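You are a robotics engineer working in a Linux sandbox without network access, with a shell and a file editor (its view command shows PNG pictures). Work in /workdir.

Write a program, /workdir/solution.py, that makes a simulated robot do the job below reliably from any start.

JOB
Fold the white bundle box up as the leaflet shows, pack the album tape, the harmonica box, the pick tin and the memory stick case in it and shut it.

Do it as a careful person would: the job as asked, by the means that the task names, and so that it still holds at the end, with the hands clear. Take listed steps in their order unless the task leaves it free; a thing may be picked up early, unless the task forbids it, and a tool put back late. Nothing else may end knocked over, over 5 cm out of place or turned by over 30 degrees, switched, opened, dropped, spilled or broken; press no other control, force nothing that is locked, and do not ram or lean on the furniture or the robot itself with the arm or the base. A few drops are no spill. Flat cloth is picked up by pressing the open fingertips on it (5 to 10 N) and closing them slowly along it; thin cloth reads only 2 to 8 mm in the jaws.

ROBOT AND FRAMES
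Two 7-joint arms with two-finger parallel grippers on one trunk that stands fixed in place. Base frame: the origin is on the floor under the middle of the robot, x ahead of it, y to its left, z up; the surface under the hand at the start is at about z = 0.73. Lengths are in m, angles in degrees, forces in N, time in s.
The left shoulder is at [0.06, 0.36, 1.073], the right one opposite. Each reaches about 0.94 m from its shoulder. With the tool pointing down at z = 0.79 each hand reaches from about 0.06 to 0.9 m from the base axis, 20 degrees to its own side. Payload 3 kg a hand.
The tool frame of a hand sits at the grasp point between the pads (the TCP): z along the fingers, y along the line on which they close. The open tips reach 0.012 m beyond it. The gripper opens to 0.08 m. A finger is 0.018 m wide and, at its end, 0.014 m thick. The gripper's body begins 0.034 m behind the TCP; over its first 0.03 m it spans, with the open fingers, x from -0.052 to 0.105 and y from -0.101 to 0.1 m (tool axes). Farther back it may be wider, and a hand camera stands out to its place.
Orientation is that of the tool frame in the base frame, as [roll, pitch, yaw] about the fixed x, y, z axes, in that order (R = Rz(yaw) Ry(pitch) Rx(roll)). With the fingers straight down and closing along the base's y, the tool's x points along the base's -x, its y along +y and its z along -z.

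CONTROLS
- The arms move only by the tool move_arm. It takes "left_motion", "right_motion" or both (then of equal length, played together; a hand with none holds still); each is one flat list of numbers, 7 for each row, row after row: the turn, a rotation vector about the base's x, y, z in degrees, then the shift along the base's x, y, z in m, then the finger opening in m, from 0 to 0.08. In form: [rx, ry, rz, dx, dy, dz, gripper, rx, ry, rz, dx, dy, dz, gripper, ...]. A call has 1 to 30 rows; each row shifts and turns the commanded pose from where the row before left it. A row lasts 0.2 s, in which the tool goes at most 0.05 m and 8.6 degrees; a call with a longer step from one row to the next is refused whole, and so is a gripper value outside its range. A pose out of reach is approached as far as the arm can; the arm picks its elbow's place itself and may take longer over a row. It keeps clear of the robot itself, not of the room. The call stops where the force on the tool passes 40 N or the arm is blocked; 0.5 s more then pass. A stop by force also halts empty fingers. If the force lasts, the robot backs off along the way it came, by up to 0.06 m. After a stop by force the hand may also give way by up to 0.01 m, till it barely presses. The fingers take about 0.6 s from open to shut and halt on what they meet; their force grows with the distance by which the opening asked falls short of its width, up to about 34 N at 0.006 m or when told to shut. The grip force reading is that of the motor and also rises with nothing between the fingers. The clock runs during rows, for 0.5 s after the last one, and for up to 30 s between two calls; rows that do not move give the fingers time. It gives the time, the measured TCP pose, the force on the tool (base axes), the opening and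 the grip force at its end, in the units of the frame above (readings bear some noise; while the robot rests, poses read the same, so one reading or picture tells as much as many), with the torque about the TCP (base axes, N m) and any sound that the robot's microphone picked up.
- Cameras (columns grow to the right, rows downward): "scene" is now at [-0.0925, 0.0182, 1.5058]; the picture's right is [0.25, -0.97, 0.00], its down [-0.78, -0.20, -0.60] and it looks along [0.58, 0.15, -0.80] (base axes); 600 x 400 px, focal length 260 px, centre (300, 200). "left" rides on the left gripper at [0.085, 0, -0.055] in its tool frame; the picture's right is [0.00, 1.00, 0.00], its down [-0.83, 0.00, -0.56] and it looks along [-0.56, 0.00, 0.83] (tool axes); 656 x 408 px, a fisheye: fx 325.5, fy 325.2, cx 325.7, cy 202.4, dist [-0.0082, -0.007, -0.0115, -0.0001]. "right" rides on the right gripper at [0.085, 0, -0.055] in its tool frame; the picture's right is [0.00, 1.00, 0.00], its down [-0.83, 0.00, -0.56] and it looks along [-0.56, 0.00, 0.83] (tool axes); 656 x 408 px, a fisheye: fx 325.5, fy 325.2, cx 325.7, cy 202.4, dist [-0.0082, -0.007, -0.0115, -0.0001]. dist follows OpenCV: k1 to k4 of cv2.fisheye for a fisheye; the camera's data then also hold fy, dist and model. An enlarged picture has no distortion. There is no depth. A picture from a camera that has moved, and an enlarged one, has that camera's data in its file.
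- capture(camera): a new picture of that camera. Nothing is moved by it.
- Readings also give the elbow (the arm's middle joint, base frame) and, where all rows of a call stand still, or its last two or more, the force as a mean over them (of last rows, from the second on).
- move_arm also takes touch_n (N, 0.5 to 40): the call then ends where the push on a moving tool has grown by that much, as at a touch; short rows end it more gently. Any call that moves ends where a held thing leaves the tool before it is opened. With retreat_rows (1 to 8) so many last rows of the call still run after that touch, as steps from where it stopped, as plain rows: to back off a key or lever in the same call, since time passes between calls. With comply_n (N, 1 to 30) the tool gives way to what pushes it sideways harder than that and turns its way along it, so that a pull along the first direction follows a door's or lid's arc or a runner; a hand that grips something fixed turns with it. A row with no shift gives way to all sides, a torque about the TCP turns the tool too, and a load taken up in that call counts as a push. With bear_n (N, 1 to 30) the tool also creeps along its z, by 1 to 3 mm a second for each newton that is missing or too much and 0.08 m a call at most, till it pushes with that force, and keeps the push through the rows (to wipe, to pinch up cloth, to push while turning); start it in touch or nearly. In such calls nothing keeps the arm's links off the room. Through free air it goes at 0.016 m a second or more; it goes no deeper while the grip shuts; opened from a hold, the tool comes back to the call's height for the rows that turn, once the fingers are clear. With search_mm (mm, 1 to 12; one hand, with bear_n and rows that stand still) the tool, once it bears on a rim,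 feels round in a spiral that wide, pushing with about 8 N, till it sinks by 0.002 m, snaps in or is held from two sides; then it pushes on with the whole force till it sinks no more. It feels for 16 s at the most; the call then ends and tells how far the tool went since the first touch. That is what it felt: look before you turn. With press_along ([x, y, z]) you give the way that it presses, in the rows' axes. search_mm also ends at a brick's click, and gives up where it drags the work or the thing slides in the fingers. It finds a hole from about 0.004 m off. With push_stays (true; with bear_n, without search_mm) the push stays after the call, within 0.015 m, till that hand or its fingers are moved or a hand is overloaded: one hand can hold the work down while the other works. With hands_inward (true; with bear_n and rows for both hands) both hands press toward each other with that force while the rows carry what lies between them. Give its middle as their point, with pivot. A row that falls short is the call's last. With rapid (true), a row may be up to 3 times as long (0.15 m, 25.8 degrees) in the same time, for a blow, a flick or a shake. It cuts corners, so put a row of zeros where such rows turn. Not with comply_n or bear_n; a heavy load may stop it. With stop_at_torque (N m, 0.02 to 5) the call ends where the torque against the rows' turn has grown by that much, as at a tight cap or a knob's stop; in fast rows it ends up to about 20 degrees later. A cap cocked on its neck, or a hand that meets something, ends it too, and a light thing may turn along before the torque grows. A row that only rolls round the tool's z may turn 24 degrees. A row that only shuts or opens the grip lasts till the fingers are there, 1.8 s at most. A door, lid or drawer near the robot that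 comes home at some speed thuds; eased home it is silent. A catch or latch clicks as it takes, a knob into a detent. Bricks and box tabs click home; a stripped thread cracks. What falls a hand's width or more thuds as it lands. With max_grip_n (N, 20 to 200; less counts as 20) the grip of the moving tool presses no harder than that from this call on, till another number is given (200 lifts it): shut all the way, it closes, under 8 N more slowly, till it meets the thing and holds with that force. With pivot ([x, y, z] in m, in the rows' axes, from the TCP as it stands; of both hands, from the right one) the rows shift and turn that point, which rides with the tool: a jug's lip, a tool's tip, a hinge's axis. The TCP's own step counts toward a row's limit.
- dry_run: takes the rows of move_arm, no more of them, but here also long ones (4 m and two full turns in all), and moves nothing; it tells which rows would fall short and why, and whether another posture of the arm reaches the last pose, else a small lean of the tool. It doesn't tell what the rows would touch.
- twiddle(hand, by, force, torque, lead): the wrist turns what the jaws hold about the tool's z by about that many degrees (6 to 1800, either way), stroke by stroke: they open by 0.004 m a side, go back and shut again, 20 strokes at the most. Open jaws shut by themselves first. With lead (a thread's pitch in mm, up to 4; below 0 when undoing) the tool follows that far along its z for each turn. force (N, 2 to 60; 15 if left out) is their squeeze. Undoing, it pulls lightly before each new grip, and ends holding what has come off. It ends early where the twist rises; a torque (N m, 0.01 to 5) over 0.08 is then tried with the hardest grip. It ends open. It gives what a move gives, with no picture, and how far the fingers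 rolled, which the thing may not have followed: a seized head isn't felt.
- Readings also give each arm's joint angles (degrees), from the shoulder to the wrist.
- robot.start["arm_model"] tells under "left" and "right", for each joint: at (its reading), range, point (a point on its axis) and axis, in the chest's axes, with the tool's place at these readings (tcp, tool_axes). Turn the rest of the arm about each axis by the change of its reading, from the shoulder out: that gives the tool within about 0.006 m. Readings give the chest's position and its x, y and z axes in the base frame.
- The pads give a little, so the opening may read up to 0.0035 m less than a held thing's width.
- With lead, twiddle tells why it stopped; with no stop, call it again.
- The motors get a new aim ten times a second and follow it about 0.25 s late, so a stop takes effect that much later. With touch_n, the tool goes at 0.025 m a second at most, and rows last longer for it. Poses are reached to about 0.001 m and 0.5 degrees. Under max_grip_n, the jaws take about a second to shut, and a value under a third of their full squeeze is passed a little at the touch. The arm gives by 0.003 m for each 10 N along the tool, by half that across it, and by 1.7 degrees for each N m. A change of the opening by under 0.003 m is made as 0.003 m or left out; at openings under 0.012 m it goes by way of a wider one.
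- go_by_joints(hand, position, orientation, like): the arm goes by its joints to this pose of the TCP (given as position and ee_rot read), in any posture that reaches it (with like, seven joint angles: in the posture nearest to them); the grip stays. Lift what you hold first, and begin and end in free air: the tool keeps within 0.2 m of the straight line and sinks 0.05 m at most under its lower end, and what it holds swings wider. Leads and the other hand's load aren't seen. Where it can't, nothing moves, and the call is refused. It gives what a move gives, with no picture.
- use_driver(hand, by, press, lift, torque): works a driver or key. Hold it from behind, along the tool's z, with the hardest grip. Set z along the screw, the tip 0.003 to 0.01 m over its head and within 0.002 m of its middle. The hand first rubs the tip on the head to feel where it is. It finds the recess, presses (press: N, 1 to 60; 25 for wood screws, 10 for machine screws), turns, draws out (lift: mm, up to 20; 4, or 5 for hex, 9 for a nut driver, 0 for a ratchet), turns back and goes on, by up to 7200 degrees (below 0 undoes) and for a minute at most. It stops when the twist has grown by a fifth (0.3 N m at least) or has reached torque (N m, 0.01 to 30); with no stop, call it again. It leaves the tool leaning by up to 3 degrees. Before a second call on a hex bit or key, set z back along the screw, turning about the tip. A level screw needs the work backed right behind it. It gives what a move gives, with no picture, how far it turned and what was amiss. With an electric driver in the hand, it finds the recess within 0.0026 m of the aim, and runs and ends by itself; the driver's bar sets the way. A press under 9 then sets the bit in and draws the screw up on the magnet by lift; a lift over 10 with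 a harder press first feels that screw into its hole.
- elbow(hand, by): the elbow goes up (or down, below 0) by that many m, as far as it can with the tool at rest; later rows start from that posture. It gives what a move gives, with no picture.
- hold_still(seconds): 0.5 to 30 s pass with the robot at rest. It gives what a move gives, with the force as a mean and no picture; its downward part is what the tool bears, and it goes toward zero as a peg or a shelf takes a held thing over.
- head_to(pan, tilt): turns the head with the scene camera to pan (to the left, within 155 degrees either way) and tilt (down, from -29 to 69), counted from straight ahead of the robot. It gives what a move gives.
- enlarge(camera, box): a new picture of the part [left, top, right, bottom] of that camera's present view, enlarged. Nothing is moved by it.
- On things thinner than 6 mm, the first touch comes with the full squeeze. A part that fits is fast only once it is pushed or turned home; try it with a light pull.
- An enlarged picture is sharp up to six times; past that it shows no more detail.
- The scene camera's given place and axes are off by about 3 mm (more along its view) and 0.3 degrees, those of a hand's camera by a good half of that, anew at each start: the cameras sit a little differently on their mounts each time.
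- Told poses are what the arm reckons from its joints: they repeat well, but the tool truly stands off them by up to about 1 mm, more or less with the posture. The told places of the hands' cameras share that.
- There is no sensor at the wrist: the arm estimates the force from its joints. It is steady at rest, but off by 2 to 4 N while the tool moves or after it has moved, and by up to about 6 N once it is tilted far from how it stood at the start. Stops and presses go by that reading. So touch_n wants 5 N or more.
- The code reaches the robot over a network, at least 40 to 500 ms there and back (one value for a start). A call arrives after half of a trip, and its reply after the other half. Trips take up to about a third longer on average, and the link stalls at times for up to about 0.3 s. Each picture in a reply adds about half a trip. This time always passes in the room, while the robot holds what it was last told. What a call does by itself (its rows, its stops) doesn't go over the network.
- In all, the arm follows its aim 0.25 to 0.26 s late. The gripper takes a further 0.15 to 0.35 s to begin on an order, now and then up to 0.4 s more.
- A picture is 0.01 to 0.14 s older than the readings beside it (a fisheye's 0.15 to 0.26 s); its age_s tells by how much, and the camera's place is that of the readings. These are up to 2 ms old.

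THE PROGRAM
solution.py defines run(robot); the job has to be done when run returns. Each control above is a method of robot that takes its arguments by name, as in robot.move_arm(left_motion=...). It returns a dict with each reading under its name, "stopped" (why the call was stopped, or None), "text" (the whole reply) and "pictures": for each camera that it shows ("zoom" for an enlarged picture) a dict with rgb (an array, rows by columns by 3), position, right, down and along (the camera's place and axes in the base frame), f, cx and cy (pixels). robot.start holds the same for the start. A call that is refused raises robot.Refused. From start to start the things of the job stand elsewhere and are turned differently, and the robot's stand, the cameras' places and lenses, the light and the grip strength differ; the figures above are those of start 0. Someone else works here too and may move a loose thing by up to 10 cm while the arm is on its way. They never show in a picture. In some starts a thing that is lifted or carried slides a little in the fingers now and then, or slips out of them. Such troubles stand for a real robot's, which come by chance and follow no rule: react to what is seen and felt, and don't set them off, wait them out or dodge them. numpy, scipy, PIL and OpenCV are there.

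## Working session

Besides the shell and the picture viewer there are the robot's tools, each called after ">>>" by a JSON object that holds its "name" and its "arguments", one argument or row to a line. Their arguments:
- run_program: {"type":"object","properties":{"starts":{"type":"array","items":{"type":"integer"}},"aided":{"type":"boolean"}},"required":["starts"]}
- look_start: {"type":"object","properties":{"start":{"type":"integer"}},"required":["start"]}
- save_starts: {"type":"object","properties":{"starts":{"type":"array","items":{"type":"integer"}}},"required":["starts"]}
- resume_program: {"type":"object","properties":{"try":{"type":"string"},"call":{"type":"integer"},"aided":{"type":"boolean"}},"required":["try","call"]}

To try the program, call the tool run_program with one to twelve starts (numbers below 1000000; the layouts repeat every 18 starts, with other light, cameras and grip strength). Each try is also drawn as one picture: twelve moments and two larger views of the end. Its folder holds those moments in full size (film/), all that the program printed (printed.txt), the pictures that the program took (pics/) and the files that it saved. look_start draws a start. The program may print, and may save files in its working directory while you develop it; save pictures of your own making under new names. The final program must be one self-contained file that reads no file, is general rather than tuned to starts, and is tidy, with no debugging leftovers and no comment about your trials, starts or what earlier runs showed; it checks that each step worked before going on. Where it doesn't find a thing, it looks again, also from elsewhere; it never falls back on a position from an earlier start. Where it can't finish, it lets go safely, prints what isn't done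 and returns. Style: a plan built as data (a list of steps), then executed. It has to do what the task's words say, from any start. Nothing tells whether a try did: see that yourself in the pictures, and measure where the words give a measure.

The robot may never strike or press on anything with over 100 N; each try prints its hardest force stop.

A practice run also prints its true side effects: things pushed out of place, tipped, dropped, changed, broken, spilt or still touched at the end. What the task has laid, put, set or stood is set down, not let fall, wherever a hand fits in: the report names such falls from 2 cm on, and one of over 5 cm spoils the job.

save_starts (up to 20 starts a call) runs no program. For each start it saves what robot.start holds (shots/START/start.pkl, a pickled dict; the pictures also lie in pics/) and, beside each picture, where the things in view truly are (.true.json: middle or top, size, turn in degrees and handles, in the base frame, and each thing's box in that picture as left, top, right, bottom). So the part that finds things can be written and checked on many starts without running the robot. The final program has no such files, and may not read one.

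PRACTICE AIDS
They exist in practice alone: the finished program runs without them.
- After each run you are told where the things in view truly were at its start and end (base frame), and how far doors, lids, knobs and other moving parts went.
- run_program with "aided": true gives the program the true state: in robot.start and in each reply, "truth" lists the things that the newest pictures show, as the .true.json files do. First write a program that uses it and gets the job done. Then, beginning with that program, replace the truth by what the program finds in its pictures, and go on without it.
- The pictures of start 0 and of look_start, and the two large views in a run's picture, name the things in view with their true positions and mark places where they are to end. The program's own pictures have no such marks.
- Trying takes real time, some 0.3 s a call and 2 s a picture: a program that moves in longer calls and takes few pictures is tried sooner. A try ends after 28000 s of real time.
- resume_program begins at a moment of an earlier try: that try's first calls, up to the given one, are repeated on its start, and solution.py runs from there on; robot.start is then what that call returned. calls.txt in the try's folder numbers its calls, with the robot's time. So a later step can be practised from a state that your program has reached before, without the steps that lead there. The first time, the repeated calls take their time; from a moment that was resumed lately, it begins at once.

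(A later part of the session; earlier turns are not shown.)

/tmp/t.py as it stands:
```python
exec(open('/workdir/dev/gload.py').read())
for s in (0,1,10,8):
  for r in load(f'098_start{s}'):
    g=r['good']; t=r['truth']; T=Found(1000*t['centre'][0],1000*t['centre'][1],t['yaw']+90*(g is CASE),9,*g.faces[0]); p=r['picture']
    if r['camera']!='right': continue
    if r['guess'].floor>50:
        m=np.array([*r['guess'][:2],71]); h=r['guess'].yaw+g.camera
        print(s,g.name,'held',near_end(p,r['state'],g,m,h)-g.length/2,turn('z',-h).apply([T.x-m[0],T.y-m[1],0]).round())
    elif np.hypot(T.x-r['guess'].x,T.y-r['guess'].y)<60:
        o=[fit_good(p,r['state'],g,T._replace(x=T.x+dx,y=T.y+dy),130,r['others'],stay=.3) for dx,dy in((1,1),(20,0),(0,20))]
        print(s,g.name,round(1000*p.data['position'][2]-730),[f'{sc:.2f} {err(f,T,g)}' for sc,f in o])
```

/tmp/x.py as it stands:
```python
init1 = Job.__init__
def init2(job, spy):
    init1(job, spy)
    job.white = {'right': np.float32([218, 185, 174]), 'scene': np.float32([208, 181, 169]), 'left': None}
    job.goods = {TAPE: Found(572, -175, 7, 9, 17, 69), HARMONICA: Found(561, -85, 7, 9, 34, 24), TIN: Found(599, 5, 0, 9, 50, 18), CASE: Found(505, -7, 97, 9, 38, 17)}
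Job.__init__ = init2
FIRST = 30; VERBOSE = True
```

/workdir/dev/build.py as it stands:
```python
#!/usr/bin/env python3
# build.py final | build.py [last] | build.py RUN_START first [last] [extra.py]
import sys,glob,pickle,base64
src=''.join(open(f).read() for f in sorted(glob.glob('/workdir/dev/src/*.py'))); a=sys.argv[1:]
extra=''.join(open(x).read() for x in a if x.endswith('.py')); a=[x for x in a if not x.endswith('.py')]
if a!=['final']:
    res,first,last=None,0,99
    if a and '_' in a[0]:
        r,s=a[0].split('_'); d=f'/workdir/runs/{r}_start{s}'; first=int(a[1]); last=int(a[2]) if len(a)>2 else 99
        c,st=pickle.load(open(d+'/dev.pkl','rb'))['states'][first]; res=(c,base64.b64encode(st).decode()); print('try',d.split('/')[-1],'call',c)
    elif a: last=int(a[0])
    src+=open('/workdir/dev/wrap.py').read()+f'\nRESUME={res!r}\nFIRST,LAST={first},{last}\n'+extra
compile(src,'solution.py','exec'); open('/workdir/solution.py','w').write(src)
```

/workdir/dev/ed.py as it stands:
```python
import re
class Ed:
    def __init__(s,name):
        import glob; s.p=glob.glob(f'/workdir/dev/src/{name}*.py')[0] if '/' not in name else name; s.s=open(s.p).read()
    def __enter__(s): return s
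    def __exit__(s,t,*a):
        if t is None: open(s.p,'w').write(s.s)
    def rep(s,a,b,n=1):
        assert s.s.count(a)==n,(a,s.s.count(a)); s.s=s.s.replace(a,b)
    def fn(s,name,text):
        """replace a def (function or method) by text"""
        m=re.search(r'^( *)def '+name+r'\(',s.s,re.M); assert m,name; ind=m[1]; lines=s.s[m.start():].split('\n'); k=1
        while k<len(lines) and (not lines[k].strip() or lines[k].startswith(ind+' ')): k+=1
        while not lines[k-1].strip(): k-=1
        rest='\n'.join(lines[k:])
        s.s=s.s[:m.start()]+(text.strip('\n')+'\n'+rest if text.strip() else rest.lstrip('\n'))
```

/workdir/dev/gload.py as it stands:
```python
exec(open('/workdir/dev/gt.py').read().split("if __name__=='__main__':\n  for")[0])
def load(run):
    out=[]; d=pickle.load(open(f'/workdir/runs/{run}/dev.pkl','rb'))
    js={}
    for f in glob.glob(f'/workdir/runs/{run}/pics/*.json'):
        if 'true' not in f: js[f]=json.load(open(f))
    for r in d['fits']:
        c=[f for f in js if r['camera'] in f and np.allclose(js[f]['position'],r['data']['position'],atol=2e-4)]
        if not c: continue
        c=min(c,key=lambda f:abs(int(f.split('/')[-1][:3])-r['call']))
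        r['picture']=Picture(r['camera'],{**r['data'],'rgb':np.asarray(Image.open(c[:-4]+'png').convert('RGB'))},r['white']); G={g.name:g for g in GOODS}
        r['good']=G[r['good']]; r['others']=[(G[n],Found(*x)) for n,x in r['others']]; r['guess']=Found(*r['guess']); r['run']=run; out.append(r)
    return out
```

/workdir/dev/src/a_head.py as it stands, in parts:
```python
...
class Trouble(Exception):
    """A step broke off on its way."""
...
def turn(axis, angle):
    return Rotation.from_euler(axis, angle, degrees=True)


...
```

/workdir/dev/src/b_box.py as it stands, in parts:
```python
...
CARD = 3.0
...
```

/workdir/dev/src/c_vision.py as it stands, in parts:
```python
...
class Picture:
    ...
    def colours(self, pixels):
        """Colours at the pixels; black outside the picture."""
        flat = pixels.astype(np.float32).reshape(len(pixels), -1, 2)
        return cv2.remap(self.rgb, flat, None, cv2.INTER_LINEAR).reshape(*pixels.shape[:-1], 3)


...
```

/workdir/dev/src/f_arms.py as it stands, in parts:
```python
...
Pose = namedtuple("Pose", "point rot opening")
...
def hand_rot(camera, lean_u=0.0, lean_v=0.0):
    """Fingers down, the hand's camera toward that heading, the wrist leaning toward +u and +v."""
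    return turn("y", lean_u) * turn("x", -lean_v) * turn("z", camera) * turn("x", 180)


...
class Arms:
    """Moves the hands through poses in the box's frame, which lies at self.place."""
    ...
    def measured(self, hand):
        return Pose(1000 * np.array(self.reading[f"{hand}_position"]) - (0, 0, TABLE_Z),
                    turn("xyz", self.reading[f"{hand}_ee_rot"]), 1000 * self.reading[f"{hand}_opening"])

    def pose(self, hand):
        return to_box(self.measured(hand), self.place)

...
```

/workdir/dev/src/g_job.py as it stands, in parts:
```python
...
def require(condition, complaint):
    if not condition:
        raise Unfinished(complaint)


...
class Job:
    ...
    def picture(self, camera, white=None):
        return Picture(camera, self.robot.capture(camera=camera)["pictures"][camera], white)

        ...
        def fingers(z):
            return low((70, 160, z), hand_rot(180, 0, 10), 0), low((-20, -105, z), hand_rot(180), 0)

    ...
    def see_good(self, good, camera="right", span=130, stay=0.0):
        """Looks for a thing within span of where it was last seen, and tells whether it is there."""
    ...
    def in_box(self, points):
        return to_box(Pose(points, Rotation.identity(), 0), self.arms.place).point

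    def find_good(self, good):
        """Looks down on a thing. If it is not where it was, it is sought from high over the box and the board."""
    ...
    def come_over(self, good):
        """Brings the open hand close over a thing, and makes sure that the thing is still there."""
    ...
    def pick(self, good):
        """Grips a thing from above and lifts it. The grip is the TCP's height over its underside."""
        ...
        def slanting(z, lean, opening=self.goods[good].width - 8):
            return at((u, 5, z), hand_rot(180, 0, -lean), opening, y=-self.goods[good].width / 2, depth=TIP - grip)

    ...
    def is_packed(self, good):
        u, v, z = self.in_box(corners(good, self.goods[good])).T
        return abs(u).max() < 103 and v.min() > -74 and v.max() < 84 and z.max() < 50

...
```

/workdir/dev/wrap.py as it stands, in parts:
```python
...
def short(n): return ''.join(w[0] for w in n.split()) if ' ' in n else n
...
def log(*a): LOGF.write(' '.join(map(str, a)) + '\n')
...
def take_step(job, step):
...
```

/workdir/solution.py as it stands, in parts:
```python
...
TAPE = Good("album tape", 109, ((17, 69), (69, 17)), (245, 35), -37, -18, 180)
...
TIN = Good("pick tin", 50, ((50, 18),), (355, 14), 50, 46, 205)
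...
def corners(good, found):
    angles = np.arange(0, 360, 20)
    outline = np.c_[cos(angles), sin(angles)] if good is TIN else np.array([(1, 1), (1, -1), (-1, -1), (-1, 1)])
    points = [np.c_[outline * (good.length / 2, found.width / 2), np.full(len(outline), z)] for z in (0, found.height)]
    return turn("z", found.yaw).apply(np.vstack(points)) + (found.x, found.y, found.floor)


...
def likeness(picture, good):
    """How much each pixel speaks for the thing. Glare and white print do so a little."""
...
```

View /tmp/a.png

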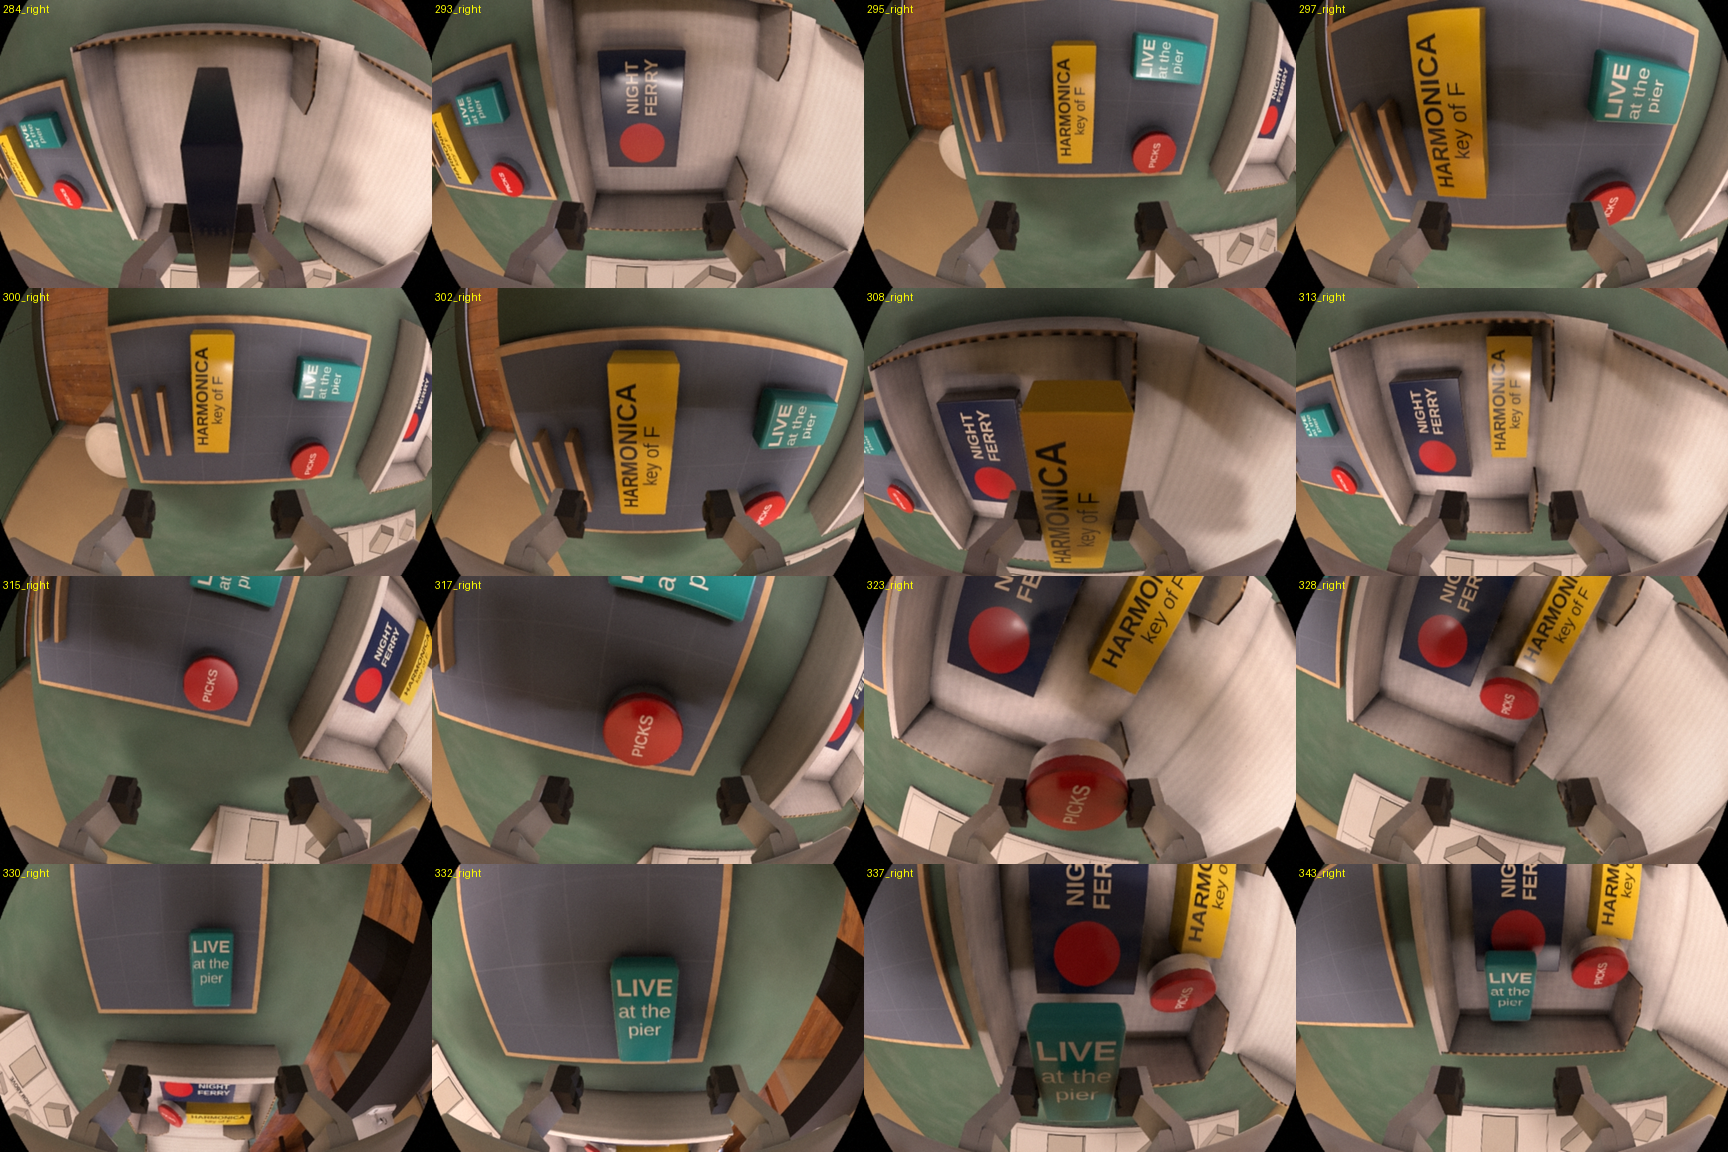

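```bash
cd /workdir/dev; export OMP_NUM_THREADS=1; python - <<'E'
from ed import Ed
with Ed('e_') as e:
    e.fn('near_end','''
def near_end(picture, state, good, middle, heading):
    """How far a thing held over the box reaches from the middle of its underside, along the heading."""
    reach = np.arange(good.length / 2 - 28, 86)
    lines = [turn("z", heading).apply(np.c_[reach, 0 * reach + aside, 0 * reach]) for aside in (0, -30, 30)]
    pixels = picture.pixels(middle + np.array(lines), state)
    if good is TAPE:
        value = picture.colours(pixels).max(2)
        seen = value[0] < 0.55 * value[1:].min(0)
    else:
        seen = cv2.remap(likeness(picture, good).astype(np.float32), pixels.astype(np.float32), None, cv2.INTER_LINEAR)[0]
    return reach[np.cumsum(seen - 0.4).argmax()]
''')
with Ed('g_') as e:
    e.fn('carry_over','''
    def carry_over(self, good, v):
        """Brings the held thing over the box. Gives the u for the hand, allowing for a slide in the fingers."""
        arms, width, grip = self.arms, self.goods[good].width, self.grip[1]
        arms.move(right=Pose(np.array([max(good.u, 10), v, 71 + grip]), hand_rot(good.camera), width - 8),
                  step=25, carrying=True)
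        if arms.pose("right").opening < width - 4:
            raise Trouble(f"the {good.name} has slipped out")
        if good is TIN:
            return good.u
        time.sleep(0.3)
        slid = near_end(self.picture("right", self.white["right"]), self.box, good,
                        arms.measured("right").point - (0, 0, grip), arms.place.yaw + good.camera) - good.length / 2
        return good.u + (slid if 3 < abs(slid) < 27 else 0)
''')
    e.rep('good.v, 66 + grip])','good.v, 69 + grip])'); e.rep('(0, 0, 66 - CARD)','(0, 0, 69 - CARD)'); e.rep('slanting(66, 5)','slanting(69, 3)')
    e.fn('pack','''
    def pack(self, good):
        self.find_good(good)
        for _ in range(3):
            miss = self.in_box(corners(good, self.goods[good]).mean(0))[:2] - (good.u, good.v)
            if self.is_packed(good) and np.hypot(*miss) < 10:
                break
            self.come_over(good)
            self.pick(good)
            (self.lay_down if self.goods[good].height > 40 else self.set_down)(good)
            if not self.see_good(good, span=60):
                self.find_good(good)
        require(self.is_packed(good), f"the {good.name} does not lie in the box")
''')
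E
python /tmp/t.py | grep held; cat > /tmp/pk.py <<'E'
def peek(self, names, cams=('left','right','scene')):
    spy=self.robot; spy.fresh=set()
    for c in cams: spy.capture(camera=c)
    b=spy.T['white bundle box']; e=turn('z',-self.arms.place.yaw).apply([1000*b['centre'][0]-self.arms.place.x,1000*b['centre'][1]-self.arms.place.y,1000*b['centre'][2]-730])
    log('   PEEK',e,b['yaw'],b['tilt'],{short(n):(round(spy.T[n]['now']) if n in spy.fresh else None) for n in names})
move0 = Arms.move
def move(s, *a, **k):
    move0(s, *a, **k)
    if SPY.job.stepno in PEEKS: peek(SPY.job, *PEEKS[SPY.job.stepno])
Arms.move = move
E
cat > /tmp/y.py <<'E'
PEEKS = {35: (['back','lid','flap','near wing','far wing','near side'], ('right','scene'))}
def perform0(job, stage):
    for step in stage.steps: take_step(job, step)
    return True
E
python build.py 097_8 27 99 /tmp/x.py /tmp/pk.py /tmp/y.py
```

```text
0 album tape held -25.0 [-24.   2.   0.]
1 album tape held -28.0 [-33.  -1.   0.]
10 album tape held -2.0 [-3. -0.  0.]
8 album tape held -2.0 [-0. -1.  0.]
try 097_start8 call 231
```

>>> {"name": "resume_program", "arguments": {
  "try": "097_start8",
  "call": 231,
  "aided": true
}}

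```text
start 8: the program ran to its end; ended at 553 s after 101 calls; force stops 0; side effects: bundle lid is still touched; picture: runs/102_start8/film.png
truly, at the start (base frame, m): white bundle box middle [0.561, 0.267, 0.731], turned -2.0 degrees; album tape middle [0.572, -0.175, 0.773], turned -173.0 degrees; white bundle box inside top [0.562, 0.269, 0.733], turned -2.0 degrees; harmonica box middle [0.561, -0.085, 0.751], turned -173.0 degrees; pick tin middle [0.599, 0.005, 0.748], turned -173.0 degrees; memory stick case middle [0.505, -0.007, 0.747], turned -173.0 degrees; bundle goods board middle [0.56, -0.08, 0.742], turned -173.0 degrees; white bundle box front wall middle [0.558, 0.155, 0.731], turned to -0.0 degrees (shut 90.0, open 0.0); white bundle box wall top middle [0.557, 0.126, 0.731], turned to -0.0 degrees (shut 90.0, open 0.0); white bundle box left side middle [0.429, 0.271, 0.731], turned to 0.0 degrees (shut 90.0, open 0.0); white bundle box back wall middle [0.565, 0.379, 0.731], turned to -0.0 degrees (shut 90.0, open 0.0); white bundle box right side middle [0.694, 0.263, 0.731], turned to 0.0 degrees (shut 90.0, open 0.0); white bundle box inner wall middle [0.556, 0.097, 0.731], turned to -0.0 degrees (shut 90.0, open 0.0); white bundle box left front ear middle [0.426, 0.158, 0.731], turned to -0.0 degrees (shut 90.0, open 0.0); white bundle box right front ear middle [0.69, 0.15, 0.731], turned to -0.0 degrees (shut 90.0, open 0.0); white bundle box left back ear middle [0.433, 0.383, 0.731], turned to 0.0 degrees (shut 90.0, open 0.0)
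truly, at the end (base frame, m): white bundle box middle [0.508, 0.184, 0.731], turned 5.0 degrees; album tape middle [0.47, 0.161, 0.741], turned -174.0 degrees; white bundle box inside top [0.508, 0.185, 0.733], turned 5.0 degrees; harmonica box middle [0.466, 0.236, 0.745], turned -175.0 degrees; pick tin middle [0.553, 0.234, 0.742], turned -163.0 degrees; memory stick case middle [0.566, 0.162, 0.741], turned 95.0 degrees; white bundle box lid middle [0.502, 0.251, 0.848], turned to 56.8 degrees (shut 90.0, open 0.0); white bundle box lid flap middle [0.506, 0.2, 0.937], turned to -4.4 degrees (shut 90.0, open 0.0); white bundle box right lid wing middle [0.602, 0.241, 0.84], turned to 98.3 degrees (shut 90.0, open 0.0); white bundle box left lid wing middle [0.402, 0.223, 0.84], turned to 91.3 degrees (shut 90.0, open 0.0); white bundle box wall top middle [0.516, 0.1, 0.783], turned to 85.0 degrees (shut 90.0, open 0.0); white bundle box back wall middle [0.499, 0.281, 0.755], turned to 63.7 degrees (shut 90.0, open 0.0); white bundle box front wall middle [0.516, 0.097, 0.757], turned to 89.5 degrees (shut 90.0, open 0.0); white bundle box left back ear middle [0.423, 0.26, 0.757], turned to 88.0 degrees (shut 90.0, open 0.0); white bundle box right back ear middle [0.578, 0.275, 0.757], turned to 87.9 degrees (shut 90.0, open 0.0); bundle goods board middle [0.56, -0.08, 0.742], turned -173.0 degrees
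truly, parts that move: white bundle box front wall turns from 90 (shut) to 0 (open) degrees: -0 at the start, -0 to 90.5 on the way, 89.5 at the end; white bundle box wall top turns from 90 (shut) to 0 (open) degrees: -0 at the start, -0 to 85.4 on the way, 85 at the end; white bundle box left side turns from 90 (shut) to 0 (open) degrees: 0 at the start, 0 to 90.3 on the way, 90 at the end; white bundle box back wall turns from 90 (shut) to 0 (open) degrees: -0 at the start, -0 to 90.6 on the way, 63.7 at the end; white bundle box right side turns from 90 (shut) to 0 (open) degrees: 0 at the start, 0 to 89.7 on the way, 89.6 at the end; white bundle box inner wall turns from 90 (shut) to 0 (open) degrees: -0 at the start, -0 to 94.2 on the way, 94.2 at the end; white bundle box left front ear turns from 90 (shut) to 0 (open) degrees: -0 at the start, -0 to 90.2 on the way, 89.6 at the end; white bundle box right front ear turns from 90 (shut) to 0 (open) degrees: -0 at the start, -0 to 89.6 on the way, 89.6 at the end
30 437 
31 465 
32 487 
33 510 
34 533 err 2.1 0.2 yaw 5.3/5 back=89~2/90 lid=68~2/65 flap=55~3/56
35 550 err 0.9 -0.5 yaw 5.2/5 back=64~1/64 lid=56~1/57 flap=104~11/-4 FIXED flap
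 ! The box is folded, packed and shut.
END ns=90 fs=90 nfe=90 ffe=90 nbe=88 fbe=88 front=90 top=85 inner=94 back=64 lid=57 nw=91 fw=98 flap=-4
```

```bash
cd /workdir/dev; ls; wc -l src/*.py; cat src/a_head.py src/b_box.py
```

```text
build.py
chk.py
ed.py
gaps.py
gcol.py
geo0.py
gload.py
gt.py
jg.py
kin.py
layouts.pkl
lg.sh
lib.py
lp.sh
mk.sh
rect18.py
scan.py
sheet.py
sim.py
src
static.py
vt.py
wrap.py
xbase.py
   46 src/a_head.py
   89 src/b_box.py
  213 src/c_vision.py
   26 src/d_table.py
  117 src/e_goods.py
  179 src/f_arms.py
  600 src/g_job.py
   92 src/h_plan.py
 1362 total
"""Folds the bundle box from its flat blank, packs four things in it and shuts it.

Lengths are in mm and angles in degrees; heights count from the table top. The box's frame has
its origin in the middle of the floor panel, u across the box (away from the robot) and v toward
the lid (to the robot's left). "Far" is the side at +u, "near" the side at -u.
"""
import re
import time
from collections import namedtuple
from contextlib import suppress

import cv2
import numpy as np
from scipy import ndimage
from scipy.spatial.transform import Rotation

TABLE_Z = 730.0


class Trouble(Exception):
    """A step broke off on its way."""


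class Unfinished(Trouble):
    """A step ran to its end, but did not bring about what it should."""


def sin(angle):
    return np.sin(np.radians(angle))


def cos(angle):
    return np.cos(np.radians(angle))


def turn(axis, angle):
    return Rotation.from_euler(axis, angle, degrees=True)


def unit(vectors):
    return vectors / (np.linalg.norm(vectors, axis=-1, keepdims=True) + 1e-9)


def dot(a, b):
    return (a * b).sum(-1)


# ---------------------------------------------------------------- the box

CARD = 3.0
FAR, NEAR = 1, -1
SIDE_NAME = {FAR: "far", NEAR: "near"}


class Panel:
    """A convex piece of the flat blank. Its outline starts with its hinge to the parent."""

    def __init__(self, parent, outline, creases=()):
        self.parent = parent
        corners = np.c_[np.array(outline, float), np.full(len(outline), CARD / 2)]
        edges = np.roll(corners, -1, 0) - corners
        outward = unit(np.cross(edges, [0, 0, 1]))
        outward *= np.sign(dot(outward, corners - corners.mean(0)))[:, None]
        self.hinge, self.axis = corners[0], np.cross([0, 0, 1], outward[0])
        self.normals = np.vstack([outward, [0, 0, 1], [0, 0, -1]])
        self.offsets = np.r_[dot(outward, corners), CARD, 0]
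        marks = []
        for i, edge in enumerate(edges):
            count = int(np.linalg.norm(edge) // 8)
            marks += [(corners[i] + edge * (k + 0.5) / count, unit(edge), outward[i],
                       i > 0 and i not in creases) for k in range(count)]
        self.marks, self.along, self.outward, self.cut = map(np.array, zip(*marks))


def band(v0, half0, v1, half1):
    return [(-half0, v0), (half0, v0), (half1, v1), (-half1, v1)]


def make_panels():
    panels = {
        "floor": Panel(None, band(-86.5, 106.5, 86.5, 106.5), (1, 2, 3)),
        "front": Panel("floor", band(-86.5, 106.5, -137.4, 106.5), (2,)),
        "top": Panel("front", band(-137.4, 104, -144.5, 104), (2,)),
        "inner": Panel("top", band(-144.5, 103.5, -193.2, 100.5)),
        "back": Panel("floor", band(86.5, 106.5, 137.5, 106.5), (2,)),
        "lid": Panel("back", band(137.5, 102, 300.5, 102), (1, 2, 3)),
        "flap": Panel("lid", band(300.5, 97, 343.5, 85)),
    }
    side = np.array([(106.5, -83.3), (106.5, 83.3), (157.5, 83.3), (157.5, -83.3)])
    ear = np.array([(109.5, 83.3), (155.5, 83.3), (155.5, 123), (145.5, 142.5), (109.5, 142.5)])
    wing = np.array([(102, 144), (102, 293), (144.5, 283), (144.5, 200), (137, 170), (120, 147)])
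    for sign, name in SIDE_NAME.items():
        panels[f"{name} side"] = Panel("floor", side * (sign, 1), (1, 3))
        panels[f"{name} back ear"] = Panel(f"{name} side", ear * (sign, 1))
        panels[f"{name} front ear"] = Panel(f"{name} side", ear * (sign, -1))
        panels[f"{name} wing"] = Panel("lid", wing * (sign, 1))
    return panels


PANELS = make_panels()


def placed_panels(state):
    """Turn and shift of each panel, for a state that holds x, y, yaw and the creases' angles."""
    placed = {None: (turn("z", state["yaw"]).as_matrix(), np.array([state["x"], state["y"], 0]))}
    for name, panel in PANELS.items():
        rot, shift = placed[panel.parent]
        fold = cv2.Rodrigues(panel.axis * np.radians(state.get(name, 0.0)))[0]
        placed[name] = (rot @ fold, shift + rot @ (panel.hinge - fold @ panel.hinge))
    return placed


def edge_marks(placed):
    """Points along all panels' edges, with the directions along, outward and up from the card."""
    parts = []
    for name, panel in PANELS.items():
        rot, shift = placed[name]
        parts.append((panel.marks @ rot.T + shift, panel.along @ rot.T, panel.outward @ rot.T,
                      np.tile(rot[:, 2], (len(panel.marks), 1)), panel.cut))
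    return [np.concatenate(part) for part in zip(*parts)]


def first_hits(placed, eye, points):
    """Where the rays from the eye first meet the box; 1 is at the points, inf is nowhere."""
    first = np.full(len(points), np.inf)
    for name, panel in PANELS.items():
        rot, shift = placed[name]
        normals = panel.normals @ rot.T
        rate = (points - eye) @ normals.T + 1e-9
        reach = (panel.offsets - normals @ (eye - shift)) / rate
        enter = np.where(rate < 0, reach, 0).max(1)
        leave = np.where(rate > 0, reach, np.inf).min(1)
        first = np.where(enter < leave, np.minimum(first, enter), first)
    return first
```

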